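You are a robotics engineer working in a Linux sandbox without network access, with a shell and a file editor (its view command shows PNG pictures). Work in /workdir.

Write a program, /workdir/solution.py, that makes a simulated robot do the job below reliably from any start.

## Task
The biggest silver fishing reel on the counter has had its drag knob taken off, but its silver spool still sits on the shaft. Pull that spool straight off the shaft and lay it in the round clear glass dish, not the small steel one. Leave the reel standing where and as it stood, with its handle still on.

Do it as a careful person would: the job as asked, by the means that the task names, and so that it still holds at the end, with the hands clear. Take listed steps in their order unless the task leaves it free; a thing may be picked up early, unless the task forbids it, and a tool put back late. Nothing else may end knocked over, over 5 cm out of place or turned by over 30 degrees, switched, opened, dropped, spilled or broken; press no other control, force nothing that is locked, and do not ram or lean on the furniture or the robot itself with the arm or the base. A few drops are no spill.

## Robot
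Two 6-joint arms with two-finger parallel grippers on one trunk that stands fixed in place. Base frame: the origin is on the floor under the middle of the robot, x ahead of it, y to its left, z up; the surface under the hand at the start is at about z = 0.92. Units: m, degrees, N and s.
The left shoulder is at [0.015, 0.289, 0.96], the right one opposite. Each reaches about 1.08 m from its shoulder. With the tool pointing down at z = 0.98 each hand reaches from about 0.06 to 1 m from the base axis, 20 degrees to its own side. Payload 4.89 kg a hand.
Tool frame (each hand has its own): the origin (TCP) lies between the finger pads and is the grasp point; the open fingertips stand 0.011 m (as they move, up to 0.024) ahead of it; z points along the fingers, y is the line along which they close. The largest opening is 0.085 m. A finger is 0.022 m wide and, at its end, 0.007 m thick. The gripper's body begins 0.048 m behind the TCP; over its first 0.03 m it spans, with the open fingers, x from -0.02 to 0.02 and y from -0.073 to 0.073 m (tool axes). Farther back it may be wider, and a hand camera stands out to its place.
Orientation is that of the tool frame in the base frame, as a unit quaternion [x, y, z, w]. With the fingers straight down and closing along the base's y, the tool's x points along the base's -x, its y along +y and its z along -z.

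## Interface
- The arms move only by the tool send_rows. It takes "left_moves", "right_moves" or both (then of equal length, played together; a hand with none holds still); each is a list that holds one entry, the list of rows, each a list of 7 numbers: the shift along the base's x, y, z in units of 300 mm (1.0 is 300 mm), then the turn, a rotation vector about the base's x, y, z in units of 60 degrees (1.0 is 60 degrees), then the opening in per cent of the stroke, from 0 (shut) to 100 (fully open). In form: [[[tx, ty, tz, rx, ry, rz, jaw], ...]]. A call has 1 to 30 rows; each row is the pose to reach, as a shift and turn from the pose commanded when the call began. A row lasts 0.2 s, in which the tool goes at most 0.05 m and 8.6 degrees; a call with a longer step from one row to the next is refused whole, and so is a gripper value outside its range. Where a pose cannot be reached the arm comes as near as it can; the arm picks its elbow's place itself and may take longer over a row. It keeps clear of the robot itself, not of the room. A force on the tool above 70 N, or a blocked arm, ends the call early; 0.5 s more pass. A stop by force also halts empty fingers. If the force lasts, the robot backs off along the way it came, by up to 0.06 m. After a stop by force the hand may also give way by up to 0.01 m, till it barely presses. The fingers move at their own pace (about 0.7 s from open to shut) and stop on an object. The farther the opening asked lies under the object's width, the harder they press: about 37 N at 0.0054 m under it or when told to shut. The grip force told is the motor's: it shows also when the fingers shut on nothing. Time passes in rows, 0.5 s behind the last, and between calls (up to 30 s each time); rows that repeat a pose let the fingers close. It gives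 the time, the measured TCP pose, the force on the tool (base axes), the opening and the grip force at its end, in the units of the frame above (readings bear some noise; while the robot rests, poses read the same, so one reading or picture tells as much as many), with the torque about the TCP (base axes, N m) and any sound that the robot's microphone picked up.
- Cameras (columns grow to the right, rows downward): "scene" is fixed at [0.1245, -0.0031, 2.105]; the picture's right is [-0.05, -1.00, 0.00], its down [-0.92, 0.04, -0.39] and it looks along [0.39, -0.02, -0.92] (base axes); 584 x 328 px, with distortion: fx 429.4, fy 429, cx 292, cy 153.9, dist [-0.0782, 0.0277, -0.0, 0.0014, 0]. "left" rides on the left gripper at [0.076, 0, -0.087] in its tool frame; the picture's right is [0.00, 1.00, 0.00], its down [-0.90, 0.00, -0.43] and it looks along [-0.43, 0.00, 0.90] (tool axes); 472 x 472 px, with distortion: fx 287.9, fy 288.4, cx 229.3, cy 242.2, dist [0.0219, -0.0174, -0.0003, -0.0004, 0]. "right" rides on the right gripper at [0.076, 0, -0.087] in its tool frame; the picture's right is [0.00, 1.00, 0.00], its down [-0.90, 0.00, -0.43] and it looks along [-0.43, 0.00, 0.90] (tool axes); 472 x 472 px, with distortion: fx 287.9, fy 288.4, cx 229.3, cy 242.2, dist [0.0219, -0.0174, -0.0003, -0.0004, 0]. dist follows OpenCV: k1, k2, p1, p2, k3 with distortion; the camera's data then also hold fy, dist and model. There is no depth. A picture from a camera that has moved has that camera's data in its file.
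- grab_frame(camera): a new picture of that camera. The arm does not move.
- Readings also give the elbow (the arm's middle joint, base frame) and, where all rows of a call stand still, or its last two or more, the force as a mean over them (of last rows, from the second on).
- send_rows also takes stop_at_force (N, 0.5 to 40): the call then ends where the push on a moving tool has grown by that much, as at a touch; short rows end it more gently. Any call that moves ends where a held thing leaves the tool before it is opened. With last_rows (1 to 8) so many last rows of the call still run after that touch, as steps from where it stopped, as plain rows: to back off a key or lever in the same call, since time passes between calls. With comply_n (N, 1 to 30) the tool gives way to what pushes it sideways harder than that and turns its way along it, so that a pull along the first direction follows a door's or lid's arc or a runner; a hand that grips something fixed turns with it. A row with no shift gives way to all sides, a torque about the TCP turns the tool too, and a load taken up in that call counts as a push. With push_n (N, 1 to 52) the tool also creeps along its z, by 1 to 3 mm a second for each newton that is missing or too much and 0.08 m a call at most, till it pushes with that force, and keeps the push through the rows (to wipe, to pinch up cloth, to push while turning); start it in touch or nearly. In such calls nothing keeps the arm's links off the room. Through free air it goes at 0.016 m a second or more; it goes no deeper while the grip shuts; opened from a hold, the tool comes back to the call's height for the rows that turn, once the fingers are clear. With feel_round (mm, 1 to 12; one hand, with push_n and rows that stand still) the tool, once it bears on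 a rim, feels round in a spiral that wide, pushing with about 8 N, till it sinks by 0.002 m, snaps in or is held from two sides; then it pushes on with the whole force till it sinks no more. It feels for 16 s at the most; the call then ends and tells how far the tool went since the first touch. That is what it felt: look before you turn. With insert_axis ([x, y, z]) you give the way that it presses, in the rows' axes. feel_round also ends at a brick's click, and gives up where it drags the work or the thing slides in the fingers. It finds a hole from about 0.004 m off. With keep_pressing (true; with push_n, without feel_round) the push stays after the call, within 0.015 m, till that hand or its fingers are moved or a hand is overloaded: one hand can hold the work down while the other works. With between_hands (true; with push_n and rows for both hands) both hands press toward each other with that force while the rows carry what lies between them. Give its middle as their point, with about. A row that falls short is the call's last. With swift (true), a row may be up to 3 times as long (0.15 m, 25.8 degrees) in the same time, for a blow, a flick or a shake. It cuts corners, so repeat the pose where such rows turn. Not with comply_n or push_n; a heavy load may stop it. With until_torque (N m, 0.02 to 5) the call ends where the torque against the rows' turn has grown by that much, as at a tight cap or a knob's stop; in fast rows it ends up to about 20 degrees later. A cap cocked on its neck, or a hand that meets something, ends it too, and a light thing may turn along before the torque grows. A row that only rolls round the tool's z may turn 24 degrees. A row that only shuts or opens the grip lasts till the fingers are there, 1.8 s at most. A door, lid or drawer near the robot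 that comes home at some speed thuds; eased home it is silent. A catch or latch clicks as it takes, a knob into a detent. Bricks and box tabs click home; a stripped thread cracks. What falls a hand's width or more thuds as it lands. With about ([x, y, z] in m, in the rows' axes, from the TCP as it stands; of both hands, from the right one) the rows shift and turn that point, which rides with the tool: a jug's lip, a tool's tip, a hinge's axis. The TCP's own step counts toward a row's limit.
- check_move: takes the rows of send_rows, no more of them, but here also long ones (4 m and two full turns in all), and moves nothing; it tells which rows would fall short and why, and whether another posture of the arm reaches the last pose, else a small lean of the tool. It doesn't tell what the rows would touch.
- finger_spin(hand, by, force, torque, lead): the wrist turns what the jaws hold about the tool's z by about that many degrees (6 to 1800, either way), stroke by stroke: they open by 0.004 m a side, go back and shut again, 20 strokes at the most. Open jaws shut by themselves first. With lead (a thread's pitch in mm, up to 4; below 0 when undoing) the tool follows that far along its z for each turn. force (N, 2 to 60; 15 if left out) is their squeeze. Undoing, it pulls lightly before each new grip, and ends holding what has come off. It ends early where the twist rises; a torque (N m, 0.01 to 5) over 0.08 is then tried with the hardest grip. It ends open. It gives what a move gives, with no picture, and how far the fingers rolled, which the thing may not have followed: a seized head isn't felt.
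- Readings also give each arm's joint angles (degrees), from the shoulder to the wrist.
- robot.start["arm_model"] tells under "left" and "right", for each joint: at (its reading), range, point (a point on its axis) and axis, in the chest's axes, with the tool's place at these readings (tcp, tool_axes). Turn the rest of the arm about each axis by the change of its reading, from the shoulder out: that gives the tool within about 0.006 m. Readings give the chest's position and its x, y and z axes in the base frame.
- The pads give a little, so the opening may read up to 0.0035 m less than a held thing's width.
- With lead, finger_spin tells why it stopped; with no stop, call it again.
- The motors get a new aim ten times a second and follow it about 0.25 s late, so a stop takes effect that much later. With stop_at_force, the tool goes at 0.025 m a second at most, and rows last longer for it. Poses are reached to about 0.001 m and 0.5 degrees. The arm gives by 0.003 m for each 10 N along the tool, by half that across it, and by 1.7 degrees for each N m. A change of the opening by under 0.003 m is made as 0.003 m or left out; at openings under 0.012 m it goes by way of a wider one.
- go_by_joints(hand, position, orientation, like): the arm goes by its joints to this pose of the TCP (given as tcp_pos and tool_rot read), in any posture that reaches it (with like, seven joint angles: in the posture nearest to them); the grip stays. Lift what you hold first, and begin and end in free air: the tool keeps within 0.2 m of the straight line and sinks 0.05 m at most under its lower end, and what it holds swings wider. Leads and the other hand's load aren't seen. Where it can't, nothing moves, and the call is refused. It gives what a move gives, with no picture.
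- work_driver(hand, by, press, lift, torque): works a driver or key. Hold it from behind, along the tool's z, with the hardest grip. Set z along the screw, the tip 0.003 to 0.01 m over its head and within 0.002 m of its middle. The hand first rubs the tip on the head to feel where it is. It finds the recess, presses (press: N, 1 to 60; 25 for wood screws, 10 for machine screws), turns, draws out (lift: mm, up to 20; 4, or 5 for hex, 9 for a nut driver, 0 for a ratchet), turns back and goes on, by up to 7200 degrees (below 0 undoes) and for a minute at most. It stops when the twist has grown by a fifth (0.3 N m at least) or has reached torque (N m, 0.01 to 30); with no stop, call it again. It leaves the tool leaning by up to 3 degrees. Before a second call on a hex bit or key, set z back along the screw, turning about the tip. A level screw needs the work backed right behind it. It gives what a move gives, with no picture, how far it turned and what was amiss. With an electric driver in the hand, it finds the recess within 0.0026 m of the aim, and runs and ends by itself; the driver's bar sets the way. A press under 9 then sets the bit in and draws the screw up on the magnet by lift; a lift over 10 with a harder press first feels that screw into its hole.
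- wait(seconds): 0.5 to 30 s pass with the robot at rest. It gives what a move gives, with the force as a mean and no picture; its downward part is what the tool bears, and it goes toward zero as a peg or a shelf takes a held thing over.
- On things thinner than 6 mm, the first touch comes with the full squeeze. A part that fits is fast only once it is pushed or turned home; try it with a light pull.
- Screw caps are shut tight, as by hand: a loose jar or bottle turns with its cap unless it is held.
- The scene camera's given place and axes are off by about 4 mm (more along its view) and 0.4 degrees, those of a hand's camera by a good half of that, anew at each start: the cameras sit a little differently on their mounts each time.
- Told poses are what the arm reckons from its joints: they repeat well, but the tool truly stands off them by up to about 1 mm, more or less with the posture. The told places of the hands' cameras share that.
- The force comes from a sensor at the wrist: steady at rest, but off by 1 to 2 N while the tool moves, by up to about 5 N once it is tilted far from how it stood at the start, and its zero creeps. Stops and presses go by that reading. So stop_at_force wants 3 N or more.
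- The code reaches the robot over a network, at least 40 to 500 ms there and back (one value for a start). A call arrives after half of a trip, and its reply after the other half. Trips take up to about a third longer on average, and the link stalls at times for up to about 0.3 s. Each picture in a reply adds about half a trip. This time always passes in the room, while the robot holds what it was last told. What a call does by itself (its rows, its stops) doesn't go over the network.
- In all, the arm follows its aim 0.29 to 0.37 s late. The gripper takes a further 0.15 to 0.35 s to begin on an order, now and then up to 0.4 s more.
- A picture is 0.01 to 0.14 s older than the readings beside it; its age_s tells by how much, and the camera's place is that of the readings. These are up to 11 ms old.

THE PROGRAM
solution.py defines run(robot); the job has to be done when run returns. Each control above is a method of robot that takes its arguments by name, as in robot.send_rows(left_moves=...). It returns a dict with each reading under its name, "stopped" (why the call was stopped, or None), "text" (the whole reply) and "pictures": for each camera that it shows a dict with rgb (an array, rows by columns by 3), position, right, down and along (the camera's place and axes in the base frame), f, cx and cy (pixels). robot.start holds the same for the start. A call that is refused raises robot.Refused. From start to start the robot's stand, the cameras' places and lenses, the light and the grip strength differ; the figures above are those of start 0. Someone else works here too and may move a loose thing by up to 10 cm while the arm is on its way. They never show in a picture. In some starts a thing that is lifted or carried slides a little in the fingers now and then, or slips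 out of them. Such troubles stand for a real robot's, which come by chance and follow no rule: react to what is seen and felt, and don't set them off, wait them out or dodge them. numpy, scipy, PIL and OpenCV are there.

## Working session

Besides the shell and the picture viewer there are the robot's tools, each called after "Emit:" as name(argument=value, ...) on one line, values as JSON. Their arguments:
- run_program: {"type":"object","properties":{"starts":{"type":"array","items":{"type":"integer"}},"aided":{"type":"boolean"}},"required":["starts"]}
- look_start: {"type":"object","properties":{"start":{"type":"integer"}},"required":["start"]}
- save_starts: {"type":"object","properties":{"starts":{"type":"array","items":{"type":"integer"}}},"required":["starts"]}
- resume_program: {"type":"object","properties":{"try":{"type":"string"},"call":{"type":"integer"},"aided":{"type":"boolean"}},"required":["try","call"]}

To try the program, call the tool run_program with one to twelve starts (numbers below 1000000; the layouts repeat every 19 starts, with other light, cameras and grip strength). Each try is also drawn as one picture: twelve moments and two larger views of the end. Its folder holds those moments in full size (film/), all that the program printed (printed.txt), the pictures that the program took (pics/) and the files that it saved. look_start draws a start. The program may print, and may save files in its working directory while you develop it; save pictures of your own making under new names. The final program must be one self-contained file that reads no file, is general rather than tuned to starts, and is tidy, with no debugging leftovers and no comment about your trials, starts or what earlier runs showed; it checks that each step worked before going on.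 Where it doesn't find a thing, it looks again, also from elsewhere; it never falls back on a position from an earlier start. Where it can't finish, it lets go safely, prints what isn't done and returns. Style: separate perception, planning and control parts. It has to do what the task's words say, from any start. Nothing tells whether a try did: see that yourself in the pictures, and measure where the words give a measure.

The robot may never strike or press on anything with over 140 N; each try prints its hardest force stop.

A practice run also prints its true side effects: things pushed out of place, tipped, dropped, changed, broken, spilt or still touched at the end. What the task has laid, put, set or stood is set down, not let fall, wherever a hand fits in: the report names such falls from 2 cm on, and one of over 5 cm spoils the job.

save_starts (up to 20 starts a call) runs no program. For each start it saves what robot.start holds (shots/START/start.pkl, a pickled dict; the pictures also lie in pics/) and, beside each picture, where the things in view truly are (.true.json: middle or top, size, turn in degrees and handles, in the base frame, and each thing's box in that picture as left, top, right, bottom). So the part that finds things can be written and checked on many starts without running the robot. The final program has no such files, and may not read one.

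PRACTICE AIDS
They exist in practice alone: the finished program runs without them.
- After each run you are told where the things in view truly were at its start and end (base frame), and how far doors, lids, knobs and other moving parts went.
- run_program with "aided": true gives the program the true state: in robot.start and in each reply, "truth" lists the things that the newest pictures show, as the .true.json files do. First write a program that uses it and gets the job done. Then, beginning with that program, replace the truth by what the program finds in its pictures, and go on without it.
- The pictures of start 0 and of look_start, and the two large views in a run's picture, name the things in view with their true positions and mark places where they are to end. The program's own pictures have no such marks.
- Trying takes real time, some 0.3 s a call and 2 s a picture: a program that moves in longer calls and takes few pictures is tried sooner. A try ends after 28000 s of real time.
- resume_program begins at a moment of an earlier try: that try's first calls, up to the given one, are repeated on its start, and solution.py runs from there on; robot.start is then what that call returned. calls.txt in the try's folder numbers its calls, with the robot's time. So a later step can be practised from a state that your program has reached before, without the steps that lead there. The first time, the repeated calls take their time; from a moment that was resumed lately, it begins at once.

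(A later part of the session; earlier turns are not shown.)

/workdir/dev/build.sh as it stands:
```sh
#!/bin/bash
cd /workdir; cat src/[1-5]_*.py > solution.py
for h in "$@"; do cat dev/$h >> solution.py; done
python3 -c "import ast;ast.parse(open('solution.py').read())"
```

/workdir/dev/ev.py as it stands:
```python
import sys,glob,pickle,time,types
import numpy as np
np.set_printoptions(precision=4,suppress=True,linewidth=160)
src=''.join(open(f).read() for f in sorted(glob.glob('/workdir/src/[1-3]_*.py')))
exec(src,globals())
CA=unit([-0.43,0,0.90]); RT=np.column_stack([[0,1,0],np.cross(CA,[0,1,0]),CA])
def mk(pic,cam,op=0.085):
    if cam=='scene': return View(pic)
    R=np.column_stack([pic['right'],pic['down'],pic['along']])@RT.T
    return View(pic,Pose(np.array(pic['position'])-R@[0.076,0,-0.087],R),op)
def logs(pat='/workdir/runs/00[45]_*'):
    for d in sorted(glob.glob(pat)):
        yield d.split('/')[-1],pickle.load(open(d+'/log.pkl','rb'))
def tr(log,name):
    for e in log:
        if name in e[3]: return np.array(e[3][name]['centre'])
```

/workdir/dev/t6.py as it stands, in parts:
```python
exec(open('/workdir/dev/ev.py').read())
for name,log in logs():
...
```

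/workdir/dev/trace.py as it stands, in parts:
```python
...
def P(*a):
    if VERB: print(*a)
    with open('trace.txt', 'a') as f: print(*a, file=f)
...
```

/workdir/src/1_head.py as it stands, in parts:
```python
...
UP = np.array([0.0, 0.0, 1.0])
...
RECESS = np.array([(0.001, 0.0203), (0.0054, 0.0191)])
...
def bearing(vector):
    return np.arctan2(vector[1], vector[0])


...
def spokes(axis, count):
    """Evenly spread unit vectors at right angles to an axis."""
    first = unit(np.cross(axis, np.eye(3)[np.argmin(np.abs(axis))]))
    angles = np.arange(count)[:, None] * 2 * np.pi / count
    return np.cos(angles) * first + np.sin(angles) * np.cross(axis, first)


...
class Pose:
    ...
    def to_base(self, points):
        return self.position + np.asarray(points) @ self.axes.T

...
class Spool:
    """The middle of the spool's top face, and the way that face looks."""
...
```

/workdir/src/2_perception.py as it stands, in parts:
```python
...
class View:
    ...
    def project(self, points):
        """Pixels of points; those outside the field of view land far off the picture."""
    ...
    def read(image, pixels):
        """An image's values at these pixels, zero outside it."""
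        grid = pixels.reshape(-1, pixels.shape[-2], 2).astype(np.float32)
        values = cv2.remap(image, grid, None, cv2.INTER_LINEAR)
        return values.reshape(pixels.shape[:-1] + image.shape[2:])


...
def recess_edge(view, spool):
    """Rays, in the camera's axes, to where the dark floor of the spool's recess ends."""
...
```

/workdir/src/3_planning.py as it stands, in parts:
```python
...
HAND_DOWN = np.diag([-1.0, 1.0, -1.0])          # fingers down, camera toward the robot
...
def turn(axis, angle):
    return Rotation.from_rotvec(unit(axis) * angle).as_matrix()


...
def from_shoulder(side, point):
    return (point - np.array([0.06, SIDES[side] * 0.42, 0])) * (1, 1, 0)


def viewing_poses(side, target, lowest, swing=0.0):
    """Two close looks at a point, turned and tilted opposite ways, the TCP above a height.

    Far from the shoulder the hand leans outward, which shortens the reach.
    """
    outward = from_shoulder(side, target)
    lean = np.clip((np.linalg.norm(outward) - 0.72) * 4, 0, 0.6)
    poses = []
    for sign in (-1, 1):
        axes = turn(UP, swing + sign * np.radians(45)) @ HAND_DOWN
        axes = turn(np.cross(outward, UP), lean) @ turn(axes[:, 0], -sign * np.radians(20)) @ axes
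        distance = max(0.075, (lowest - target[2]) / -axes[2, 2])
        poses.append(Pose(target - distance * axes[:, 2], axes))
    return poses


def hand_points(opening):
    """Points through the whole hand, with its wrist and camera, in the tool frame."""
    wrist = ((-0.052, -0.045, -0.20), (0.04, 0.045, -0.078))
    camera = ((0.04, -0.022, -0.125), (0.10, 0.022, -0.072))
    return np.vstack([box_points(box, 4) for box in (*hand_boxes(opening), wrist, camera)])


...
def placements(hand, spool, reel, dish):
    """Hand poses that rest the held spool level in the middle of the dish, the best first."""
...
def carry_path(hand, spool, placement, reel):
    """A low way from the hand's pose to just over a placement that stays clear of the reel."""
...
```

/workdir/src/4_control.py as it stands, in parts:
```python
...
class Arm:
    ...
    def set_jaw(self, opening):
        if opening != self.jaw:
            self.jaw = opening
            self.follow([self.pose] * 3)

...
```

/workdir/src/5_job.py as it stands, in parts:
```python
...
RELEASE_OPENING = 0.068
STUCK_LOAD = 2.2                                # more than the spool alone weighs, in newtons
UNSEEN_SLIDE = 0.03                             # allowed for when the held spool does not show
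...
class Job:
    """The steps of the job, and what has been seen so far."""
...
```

```bash
cd /workdir && python3 - <<'EOF'
p='/workdir/src/3_planning.py'
s=open(p).read()
a=s.index('    outward = from_shoulder(side, target)'); b=s.index('        distance = max(0.075')
s=s[:a]+'''    outward = from_shoulder(side, target)
    lean = turn(np.cross(outward, UP), np.clip((np.linalg.norm(outward) - 0.70) * 4, 0, 0.6))
    poses = []
    for sign in (-1, 1):
        axes = (lean @ turn(outward, sign * np.radians(17))
                @ turn(UP, bearing(outward) + swing + sign * np.radians(45)) @ HAND_DOWN)
'''+s[b:]
open(p,'w').write(s)
p='/workdir/src/5_job.py'
s=open(p).read()
s=s.replace("STUCK_LOAD = 2.2 ","STUCK_LOAD = 2.8 ")
open(p,'w').write(s)
exec(open('/workdir/dev/ev.py').read())
for side,t in (('left',[.738,.075,1.056]),('left',[.605,-.083,.94]),('right',[.605,-.083,.94]),('left',[.82,.02,1.056]),('left',[.5,.2,.94])):
    t=np.array(t)
    for p in viewing_poses(side,t,1.116):
        pts=p.to_base(hand_points(.085))
        print(side,p.position,'cam rel',p.to_base([0.076,0,-0.087])-t,'lowest %.3f'%pts[:,2].min(),'wrist',np.linalg.norm(from_shoulder(side,p.to_base([0,0,-.25]))).round(3))
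EOF
cat > dev/h_drop.py <<'EOF'

_cod = Job.carry_over_dish
def cod(self, spool):
    if getattr(self, 'dropped', 0): return _cod(self, spool)
    self.dropped = 1
    rng = np.random.default_rng(int(np.sum(self.robot.start['pictures']['scene']['rgb'])))
    arm = self.arm
    path = carry_path(arm.pose, spool, placements(arm.pose, spool, self.reel, self.dish)[0], self.reel)
    k = int(rng.integers(2, len(path) - 5)); P('DROP at', k, len(path), path[k].position)
    rows = arm.rows(path[1:])
    for r in rows[arm.side + '_moves'][0][k - 2:]: r[6] = 78
    arm.readings = self.robot.send_rows(**rows); arm.jaw = 0.066; arm.set_jaw(0)
Job.carry_over_dish = cod
VERB = 0
EOF
dev/build.sh h_drop.py trace.py
```

```text
left [0.7326 0.1024 1.1256] cam rel [-0.0315  0.1269  0.1222] lowest 1.110 wrist 0.693
left [0.7127 0.0633 1.1256] cam rel [-0.1211 -0.0492  0.1222] lowest 1.110 wrist 0.693
left [ 0.6203 -0.0228  1.116 ] cam rel [0.0202 0.1602 0.2336] lowest 1.098 wrist 0.684
left [ 0.5462 -0.103   1.116 ] cam rel [-0.158  -0.033   0.2336] lowest 1.098 wrist 0.684
right [ 0.5767 -0.0372  1.116 ] cam rel [-0.1144  0.0828  0.2435] lowest 1.093 wrist 0.653
right [ 0.6333 -0.1288  1.116 ] cam rel [ 0.023  -0.1394  0.2435] lowest 1.093 wrist 0.653
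left [0.794  0.0588 1.116 ] cam rel [-0.0632  0.1452  0.0854] lowest 1.090 wrist 0.689
left [0.7733 0.0194 1.116 ] cam rel [-0.1554 -0.0301  0.0854] lowest 1.090 wrist 0.689
left [0.5241 0.2481 1.116 ] cam rel [0.0104 0.1409 0.2435] lowest 1.093 wrist 0.508
left [0.4759 0.1519 1.116 ] cam rel [-0.1065 -0.0928  0.2435] lowest 1.093 wrist 0.508
```

Emit:
run_program(starts=[0,1,3,4], aided=true)

```text
start 0: the program ran to its end; ended at 61 s after 34 calls; force stops 0; side effects: none; picture: runs/011_start0/film.png
truly, at the start (base frame, m): big reel middle [0.646, 0.025, 0.988], turned -90.0 degrees; big reel bail middle [0.67, 0.031, 1.039], turned to -0.0 degrees (shut 0.0, open 140.0); glass parts dish middle [0.555, -0.133, 0.93], turned -90.0 degrees; big reel spool middle [0.688, 0.025, 1.033], turned -90.0 degrees; big reel rotor middle [0.688, 0.025, 1.007], turned to -4.5 degrees (shut 0.0, open 360.0); big reel drag knob middle [0.565, 0.3, 0.929], turned -90.0 degrees; big reel handle middle [0.712, 0.048, 0.964], turned 180.0 degrees; big reel screw cap middle [0.682, 0.007, 0.957], turned -1.0 degrees; big reel handle grip middle [0.74, 0.103, 0.97], turned to 1.5 degrees (shut 0.0, open 360.0); steel washer dish middle [0.68, -0.4, 0.927], turned -90.0 degrees
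truly, at the end (base frame, m): 
truly, parts that move: big reel bail turns from 0 (shut) to 140 (open) degrees: -0 at the start, -0 to -0 on the way, -0 at the end; big reel rotor turns from 0 (shut) to 360 (open) degrees: -4.5 at the start, -4.5 to -4.3 on the way, -4.3 at the end; big reel handle grip turns from 0 (shut) to 360 (open) degrees: 1.5 at the start, 1.5 to 1.5 on the way, 1.5 at the end; small reel bail turns from 0 (shut) to 140 (open) degrees: -0 at the start, -0 to -0 on the way, -0 at the end; stripped reel bail turns from 0 (shut) to 140 (open) degrees: -0 at the start, -0 to -0 on the way, -0 at the end; big reel handle drive turns from 0 (shut) to 360 (open) degrees: -0.9 at the start, -0.9 to -0.9 on the way, -0.9 at the end; small reel rotor turns from 0 (shut) to 360 (open) degrees: -1.1 at the start, -1.1 to -1.1 on the way, -1.1 at the end
Looking again: the spool slipped out of the fingers.
Not done, the spool has not been laid in the dish: no hand can get at the spool.

start 1: the program ran to its end; ended at 136 s after 67 calls; force stops 0; side effects: none; picture: runs/011_start1/film.png
truly, at the start (base frame, m): big reel middle [0.696, 0.075, 0.988], turned -90.0 degrees; big reel bail middle [0.72, 0.081, 1.039], turned to -0.0 degrees (shut 0.0, open 140.0); big reel drag knob middle [0.615, 0.35, 0.929], turned -90.0 degrees; glass parts dish middle [0.605, -0.083, 0.93], turned -90.0 degrees; big reel spool middle [0.738, 0.075, 1.033], turned -90.0 degrees; big reel rotor middle [0.738, 0.075, 1.007], turned to -4.5 degrees (shut 0.0, open 360.0); big reel handle middle [0.762, 0.098, 0.964], turned 180.0 degrees; big reel handle grip middle [0.79, 0.153, 0.97], turned to 1.5 degrees (shut 0.0, open 360.0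)
truly, at the end (base frame, m): big reel middle [0.697, 0.074, 0.988], turned -89.0 degrees; big reel bail middle [0.721, 0.081, 1.039], turned to -0.0 degrees (shut 0.0, open 140.0); big reel rotor middle [0.74, 0.075, 1.007], turned to -3.6 degrees (shut 0.0, open 360.0); big reel screw cap middle [0.734, 0.056, 0.957], turned 2.0 degrees; big reel handle middle [0.763, 0.098, 0.964], turned -179.0 degrees; big reel handle grip middle [0.789, 0.154, 0.97], turned to 1.5 degrees (shut 0.0, open 360.0); big reel spool middle [0.665, -0.009, 0.949], turned -29.0 degrees; glass parts dish middle [0.604, -0.083, 0.93], turned -90.0 degrees; crumpled tissue middle [0.93, 0.156, 0.928]; small reel bail middle [1.027, 0.015, 1.01], turned to -0.0 degrees (shut 0.0, open 140.0); twisted tissue middle [0.953, -0.021, 0.928]; small reel drag knob middle [1.041, 0.03, 1.022], turned -129.0 degrees; stripped reel drag knob middle [0.937, 0.201, 0.927], turned -55.0 degrees; small reel spool middle [1.043, 0.017, 1.004], turned -129.0 degrees; small reel rotor middle [1.044, 0.005, 0.986], turned to -1.1 degrees (shut 0.0, open 360.0); spool washer middle [0.949, 0.226, 0.92], turned -90.0 degrees
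truly, parts that move: big reel bail turns from 0 (shut) to 140 (open) degrees: -0 at the start, -0 to -0 on the way, -0 at the end; big reel rotor turns from 0 (shut) to 360 (open) degrees: -4.5 at the start, -4.5 to -3.6 on the way, -3.6 at the end; big reel handle grip turns from 0 (shut) to 360 (open) degrees: 1.5 at the start, 1.5 to 1.5 on the way, 1.5 at the end; small reel bail turns from 0 (shut) to 140 (open) degrees: -0 at the start, -0 to -0 on the way, -0 at the end; stripped reel bail turns from 0 (shut) to 140 (open) degrees: -0 at the start, -0 to -0 on the way, -0 at the end; big reel handle drive turns from 0 (shut) to 360 (open) degrees: -0.9 at the start, -0.9 to -0.9 on the way, -0.9 at the end; small reel rotor turns from 0 (shut) to 360 (open) degrees: -1.1 at the start, -1.1 to -1.1 on the way, -1.1 at the end; dark reel bail turns from 0 (shut) to 140 (open) degrees: -0 at the start, -0 to -0 on the way, -0 at the end
Looking again: the spool slipped out of the fingers.
Not done, the spool has not been laid in the dish: no hand can get at the spool.

start 3: the program ran to its end; ended at 60 s after 34 calls; force stops 0; side effects: pen was pushed out of place; picture: runs/011_start3/film.png
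truly, at the start (base frame, m): big reel middle [0.646, 0.025, 0.988], turned -90.0 degrees; glass parts dish middle [0.555, -0.133, 0.93], turned -90.0 degrees; big reel bail middle [0.67, 0.031, 1.039], turned to -0.0 degrees (shut 0.0, open 140.0); big reel spool middle [0.688, 0.025, 1.033], turned -90.0 degrees; big reel rotor middle [0.688, 0.025, 1.007], turned to -4.5 degrees (shut 0.0, open 360.0); big reel screw cap middle [0.682, 0.007, 0.957], turned -1.0 degrees; big reel drag knob middle [0.565, 0.3, 0.929], turned -90.0 degrees
truly, at the end (base frame, m): big reel middle [0.646, 0.024, 0.988], turned -90.0 degrees; big reel bail middle [0.67, 0.031, 1.039], turned to -0.0 degrees (shut 0.0, open 140.0); big reel rotor middle [0.688, 0.024, 1.007], turned to -3.7 degrees (shut 0.0, open 360.0); big reel screw cap middle [0.683, 0.006, 0.957], turned 0.0 degrees; big reel handle middle [0.712, 0.047, 0.964], turned 180.0 degrees; big reel handle grip middle [0.74, 0.102, 0.97], turned to 1.5 degrees (shut 0.0, open 360.0); glass parts dish middle [0.555, -0.133, 0.93], turned -90.0 degrees; crumpled tissue middle [0.88, 0.106, 0.928]; small reel bail middle [0.977, -0.035, 1.01], turned to -0.0 degrees (shut 0.0, open 140.0); twisted tissue middle [0.903, -0.071, 0.928]; small reel drag knob middle [0.991, -0.02, 1.022], turned -129.0 degrees; stripped reel drag knob middle [0.887, 0.15, 0.927], turned -55.0 degrees; small reel spool middle [0.993, -0.033, 1.004], turned -129.0 degrees; small reel rotor middle [0.994, -0.046, 0.986], turned to -1.1 degrees (shut 0.0, open 360.0); toothbrush middle [0.66, -0.63, 0.928], turned -93.0 degrees; spool washer middle [0.899, 0.176, 0.92], turned -90.0 degrees
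truly, parts that move: big reel bail turns from 0 (shut) to 140 (open) degrees: -0 at the start, -0 to -0 on the way, -0 at the end; big reel rotor turns from 0 (shut) to 360 (open) degrees: -4.5 at the start, -4.5 to -3.7 on the way, -3.7 at the end; big reel handle grip turns from 0 (shut) to 360 (open) degrees: 1.5 at the start, 1.5 to 1.5 on the way, 1.5 at the end; small reel bail turns from 0 (shut) to 140 (open) degrees: -0 at the start, -0 to -0 on the way, -0 at the end; stripped reel bail turns from 0 (shut) to 140 (open) degrees: -0 at the start, -0 to -0 on the way, -0 at the end; big reel handle drive turns from 0 (shut) to 360 (open) degrees: -0.9 at the start, -0.9 to -0.9 on the way, -0.9 at the end; small reel rotor turns from 0 (shut) to 360 (open) degrees: -1.1 at the start, -1.1 to -1.1 on the way, -1.1 at the end
Looking again: the spool slipped out of the fingers.
Not done, the spool has not been laid in the dish: no hand can get at the spool.

start 4: the program ran to its end; ended at 69 s after 34 calls; force stops 0; side effects: none; picture: runs/011_start4/film.png
truly, at the start (base frame, m): big reel middle [0.696, 0.075, 0.988], turned -90.0 degrees; big reel bail middle [0.72, 0.081, 1.039], turned to -0.0 degrees (shut 0.0, open 140.0); big reel spool middle [0.738, 0.075, 1.033], turned -90.0 degrees; big reel drag knob middle [0.615, 0.35, 0.929], turned -90.0 degrees; big reel rotor middle [0.738, 0.075, 1.007], turned to -4.5 degrees (shut 0.0, open 360.0); glass parts dish middle [0.605, -0.083, 0.93], turned -90.0 degrees; big reel handle middle [0.762, 0.098, 0.964], turned 180.0 degrees; big reel screw cap middle [0.732, 0.057, 0.957], turned -1.0 degrees; big reel handle grip middle [0.79, 0.153, 0.97], turned to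 1.5 degrees (shut 0.0, open 360.0)
truly, at the end (base frame, m): big reel middle [0.696, 0.075, 0.988], turned -90.0 degrees; big reel bail middle [0.72, 0.081, 1.039], turned to -0.0 degrees (shut 0.0, open 140.0); big reel rotor middle [0.739, 0.075, 1.007], turned to -4.3 degrees (shut 0.0, open 360.0); big reel screw cap middle [0.733, 0.056, 0.957], turned 0.0 degrees; big reel handle middle [0.762, 0.097, 0.964], turned 180.0 degrees; big reel handle grip middle [0.79, 0.153, 0.97], turned to 1.5 degrees (shut 0.0, open 360.0); big reel spool middle [0.715, -0.012, 0.943], turned -92.0 degrees; glass parts dish middle [0.605, -0.083, 0.93], turned -90.0 degrees; crumpled tissue middle [0.93, 0.156, 0.928]; small reel bail middle [1.027, 0.015, 1.01], turned to -0.0 degrees (shut 0.0, open 140.0); twisted tissue middle [0.953, -0.021, 0.928]; small reel drag knob middle [1.041, 0.03, 1.022], turned -129.0 degrees; stripped reel drag knob middle [0.937, 0.2, 0.927], turned -55.0 degrees; small reel spool middle [1.043, 0.017, 1.004], turned -129.0 degrees; small reel rotor middle [1.044, 0.004, 0.986], turned to -1.1 degrees (shut 0.0, open 360.0); toothbrush middle [0.71, -0.58, 0.928], turned -93.0 degrees
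truly, parts that move: big reel bail turns from 0 (shut) to 140 (open) degrees: -0 at the start, -0 to -0 on the way, -0 at the end; big reel rotor turns from 0 (shut) to 360 (open) degrees: -4.5 at the start, -4.5 to -4.3 on the way, -4.3 at the end; big reel handle grip turns from 0 (shut) to 360 (open) degrees: 1.5 at the start, 1.5 to 1.5 on the way, 1.5 at the end; small reel bail turns from 0 (shut) to 140 (open) degrees: -0 at the start, -0 to -0 on the way, -0 at the end; stripped reel bail turns from 0 (shut) to 140 (open) degrees: -0 at the start, -0 to -0 on the way, -0 at the end; big reel handle drive turns from 0 (shut) to 360 (open) degrees: -0.9 at the start, -0.9 to -0.9 on the way, -0.9 at the end; small reel rotor turns from 0 (shut) to 360 (open) degrees: -1.1 at the start, -1.1 to -1.1 on the way, -1.1 at the end
Looking again: the spool slipped out of the fingers.
Not done, the spool has not been laid in the dish: no hand can get at the spool.
```

```bash
cd /workdir && for s in 0 1 3 4; do echo == $s; sed -n '/DROP/,$p' runs/011_start$s/trace.txt | cut -c1-170 | uniq | head -32; done; python3 - <<'EOF'
import glob
from PIL import Image,ImageDraw
im=Image.new('RGB',(1600,1280))
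for r,s in enumerate((0,1,3,4)):
    fs=sorted(glob.glob(f'/workdir/runs/011_start{s}/pics/*.png'))[-5:]
    for i,f in enumerate(fs):
        a=Image.open(f).convert('RGB'); a.thumbnail((320,320)); ImageDraw.Draw(a).text((3,3),f.split('/')[-1],fill=(255,0,0)); im.paste(a,(320*i,320*r))
im.save('/tmp/a.png')
EOF
```

```text
== 0
DROP at 7 25 [ 0.7018 -0.0269  1.0967]
> let_go t=46 {'big reel spool': ([0.688, 0.025, 1.103], 0)}
> locate_spool t=52 {'big reel spool': ([0.688, 0.025, 1.103], 0)}
  find_open_spool None  0.1s
  find_loose_spool Spool([ 0.6921 -0.003   0.9448] ax [-0.03  0.05 -1.  ]) [0.35, 0.17, 0.17, 0.17, 0.15] 3.0s
> grip t=60 {'big reel spool': ([0.688, 0.025, 1.103], 0)}
> let_go t=60 {'big reel spool': ([0.688, 0.025, 1.103], 0)}
== 1
DROP at 16 24 [ 0.6667 -0.0402  1.0164]
> let_go t=116 {'big reel spool': ([0.739, 0.074, 1.103], 0)}
> locate_spool t=122 {'big reel spool': ([0.739, 0.074, 1.103], 0)}
  find_open_spool None  0.1s
  find_loose_spool Spool([0.7483 0.0394 0.9477] ax [-0.01  0.03 -1.  ]) [0.35, 0.18, 0.15, 0.16, 0.09] 2.9s
> grip t=131 {'big reel spool': ([0.665, -0.009, 0.949], 92)}
   no reach [0.7483 0.0392 0.9542]
   no reach [0.7483 0.0392 0.9652]
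> let_go t=131 {'big reel spool': ([0.665, -0.009, 0.949], 92)}
== 3
DROP at 5 24 [ 0.7104 -0.0209  1.0966]
> let_go t=45 {'big reel spool': ([0.688, 0.025, 1.101], 0)}
> locate_spool t=51 {'big reel spool': ([0.688, 0.025, 1.101], 0)}
  find_open_spool None  0.1s
  find_loose_spool Spool([ 0.689  -0.0065  0.9441] ax [-0.04  0.03 -1.  ]) [0.33, 0.2, 0.15, 0.16, 0.18] 3.0s
> grip t=60 {'big reel spool': ([0.688, 0.025, 1.101], 0)}
> let_go t=60 {'big reel spool': ([0.688, 0.025, 1.101], 0)}
== 4
DROP at 10 24 [ 0.7175 -0.0014  1.1069]
> let_go t=53 {'big reel spool': ([0.738, 0.074, 1.102], 0)}
> locate_spool t=59 {'big reel spool': ([0.738, 0.074, 1.102], 0)}
  find_open_spool None  0.1s
  find_loose_spool Spool([0.7451 0.0411 0.945 ] ax [ 0.01  0.01 -1.  ]) [0.34, 0.17, 0.2, 0.17, 0.15] 2.5s
> grip t=69 {'big reel spool': ([0.715, -0.012, 0.943], 0)}
> let_go t=69 {'big reel spool': ([0.715, -0.012, 0.943], 0)}
```

View /tmp/a.png

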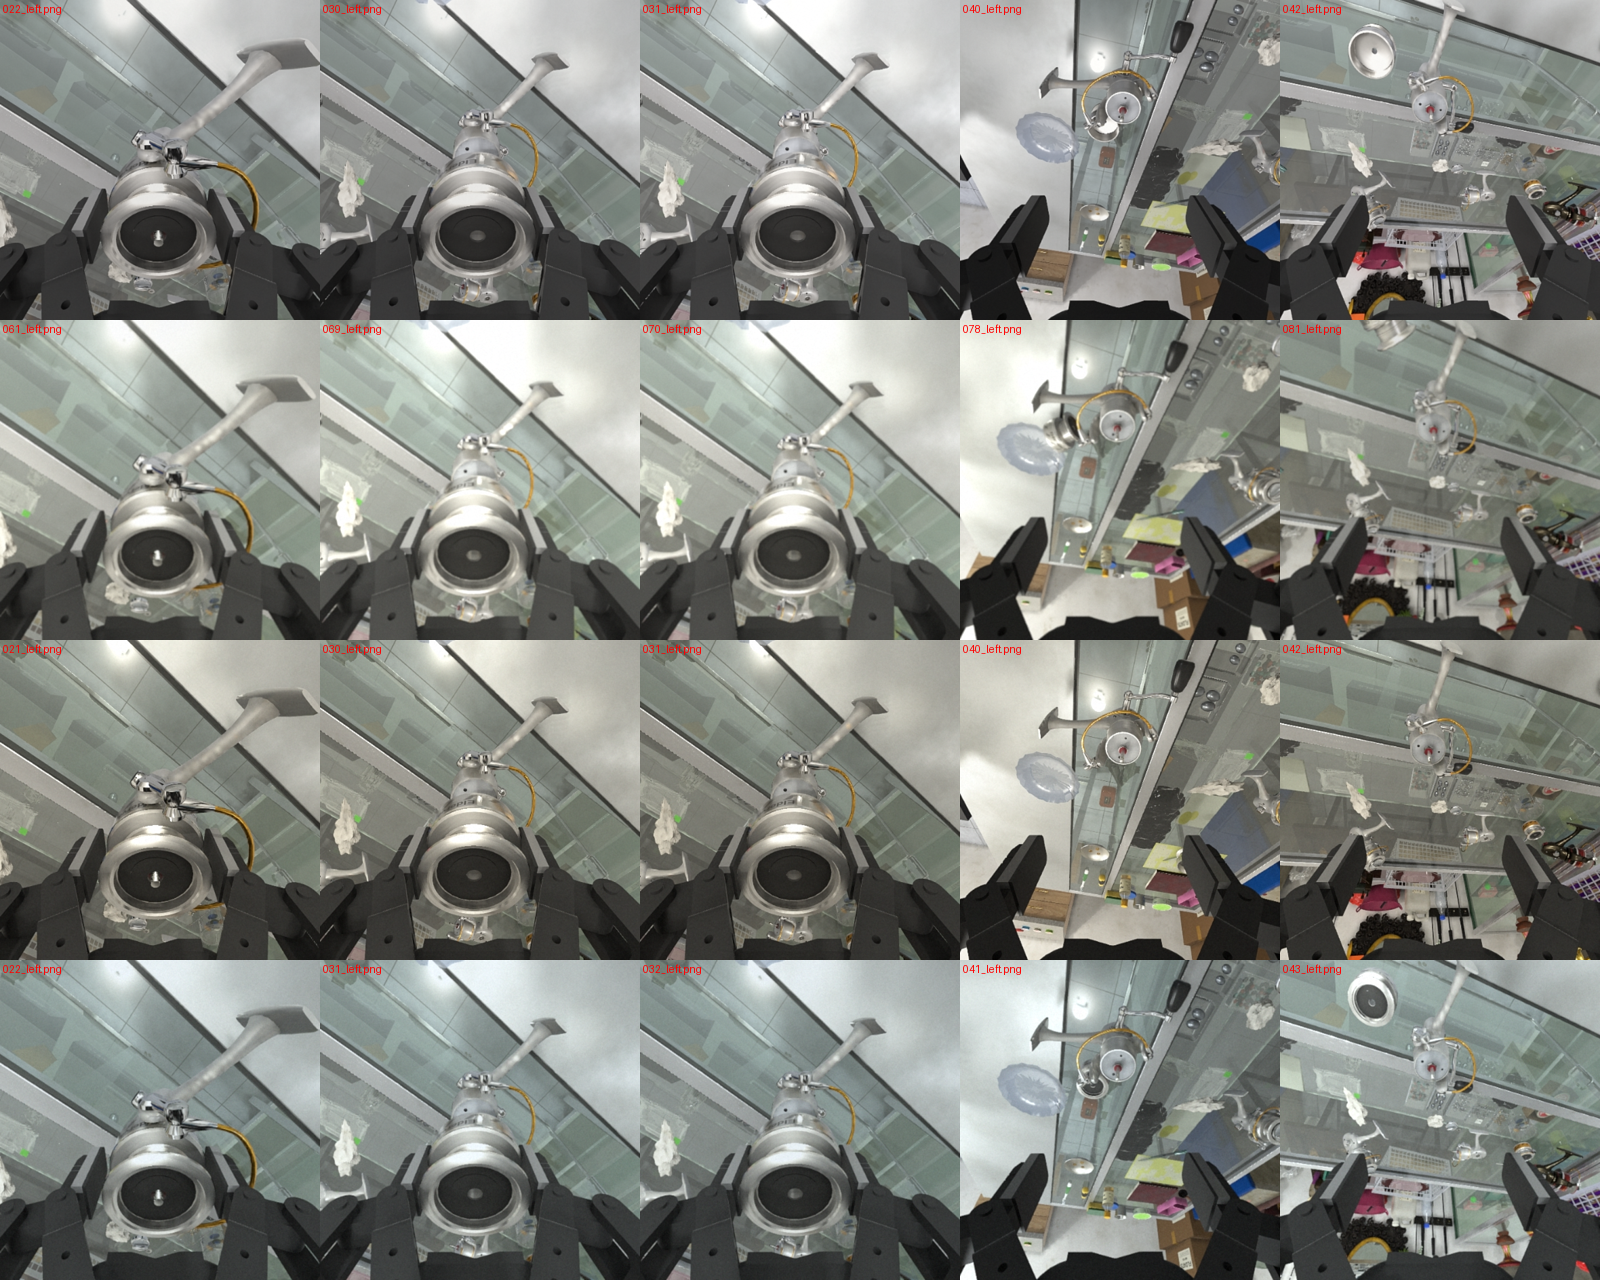

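```bash
cd /workdir && sed -n '1,/DROP/p' runs/011_start1/trace.txt | cut -c1-150; for s in 0 3 4; do grep -m1 find_stem runs/011_start$s/trace.txt; done
```

```text
> survey t=0 
  find_open_spool Spool([0.742  0.074  1.0265] ax [0. 0. 1.])  1.2s
  find_dish [ 0.606 -0.084  0.94 ] 0.88 1.6s
> locate_spool t=4 {'big reel spool': ([0.738, 0.075, 1.033], 0)}
  find_open_spool Spool([0.736  0.074  1.0365] ax [0. 0. 1.])  0.1s
  fit_recess None 1.18 0.1s
  find_open_spool Spool([0.742  0.074  1.0265] ax [0. 0. 1.])  1.3s
  find_changes [[0.807 0.518 0.949]]  0.2s
  find_open_spool Spool([0.736  0.074  1.0365] ax [0. 0. 1.])  0.1s
  fit_recess None 0.77 0.1s
  find_open_spool None  0.1s
  find_open_spool Spool([0.736  0.074  1.0365] ax [0. 0. 1.])  0.1s
  fit_recess None 0.80 0.2s
  find_open_spool Spool([0.736  0.074  1.0365] ax [0. 0. 1.])  0.1s
  fit_recess None 0.95 0.1s
  find_open_spool Spool([0.841  0.564  1.0465] ax [0. 0. 1.])  0.1s
  fit_recess None 0.95 0.0s
  find_open_spool Spool([0.736  0.074  1.0365] ax [0. 0. 1.])  0.1s
  fit_recess Spool([0.7386 0.073  1.0355] ax [0.01 0.04 1.  ]) 0.63 0.1s
  fit_recess Spool([0.739 0.074 1.034] ax [0. 0. 1.]) 0.44 0.1s
  find_bail 2.2515  0.0s
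  find_stem 3.1067 0.30 0.1s
> grip t=84 {'big reel spool': ([0.738, 0.075, 1.033], 0)}
  fit_recess Spool([0.7389 0.0741 1.033 ] ax [0.01 0.01 1.  ]) 0.22 0.1s
  fit_recess Spool([0.7389 0.0742 1.0328] ax [0.01 0.01 1.  ]) 0.24 0.1s
   load 0.17 op 0.0644 [0.7394 0.0732 1.0393]
> lift t=101 {'big reel spool': ([0.738, 0.075, 1.033], 0)}
    ['heard: pop']
   load 0.14 op 0.0576 [0.739  0.074  1.0453]
  find_slide 0  0.0s
> lay_in_dish t=107 {'big reel spool': ([0.739, 0.074, 1.103], 0)}
  find_slide 0  0.0s
DROP at 16 24 [ 0.6667 -0.0402  1.0164]
  find_stem 3.1241 0.49 0.1s
  find_stem 3.1241 0.46 0.1s
  find_stem 3.1590 0.40 0.1s
```

View /workdir/runs/011_start3/film.png

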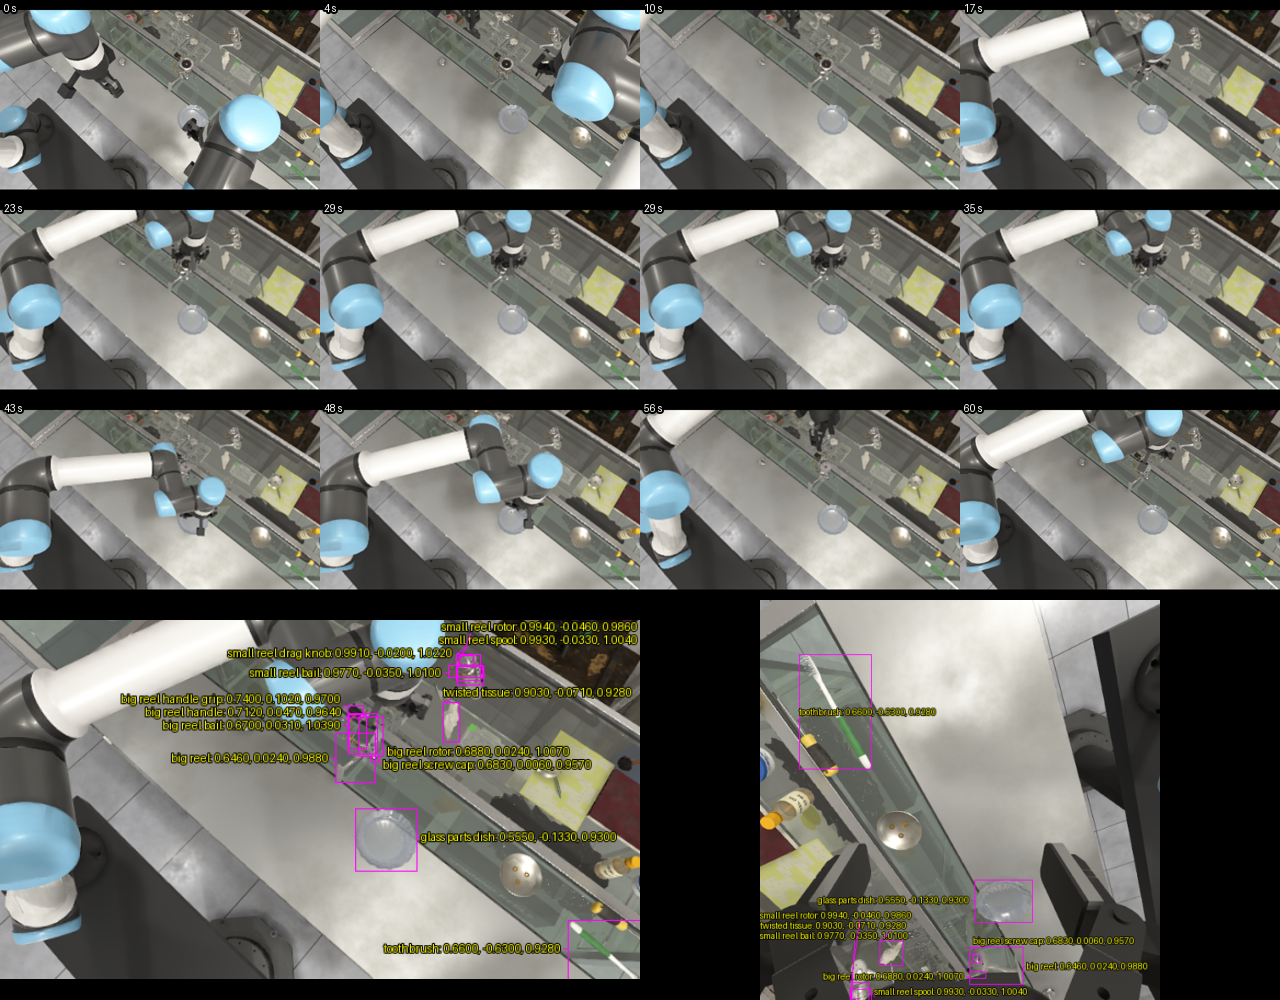

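```bash
cd /workdir && cat > dev/t7.py <<'EOF'
exec(open('/workdir/dev/ev.py').read())
tiles=[]
for name,log in logs('/workdir/runs/011_*'):
    S=tr(log,'big reel spool'); S[2]=1.056
    row=[]
    for e in log[3:5]:
        v=mk(e[2],e[1]); c=v.project(S[None])[0]; k=4; o=(c-48).astype(int)
        t=cv2.resize(np.array(e[2]['rgb'])[o[1]:o[1]+96,o[0]:o[0]+96],None,fx=k,fy=k,interpolation=cv2.INTER_CUBIC)
        r=recess_edge(v,Spool(S,UP))
        for p in v.project(v.position+r@v.axes.T): cv2.circle(t,tuple(((p-o+.5)*k).astype(int)),1,(255,0,0),-1)
        for (d,rad),col in zip(RECESS,((0,255,0),(0,128,255))):
            for p in v.project(S-d*UP+rad*spokes(UP,30)): cv2.circle(t,tuple(((p-o+.5)*k).astype(int)),1,col,-1)
        row.append(t)
    tiles.append(np.vstack(row))
cv2.imwrite('/tmp/a.png',np.hstack(tiles)[...,::-1])
EOF
python3 dev/t7.py
```

```text
(no output)
```

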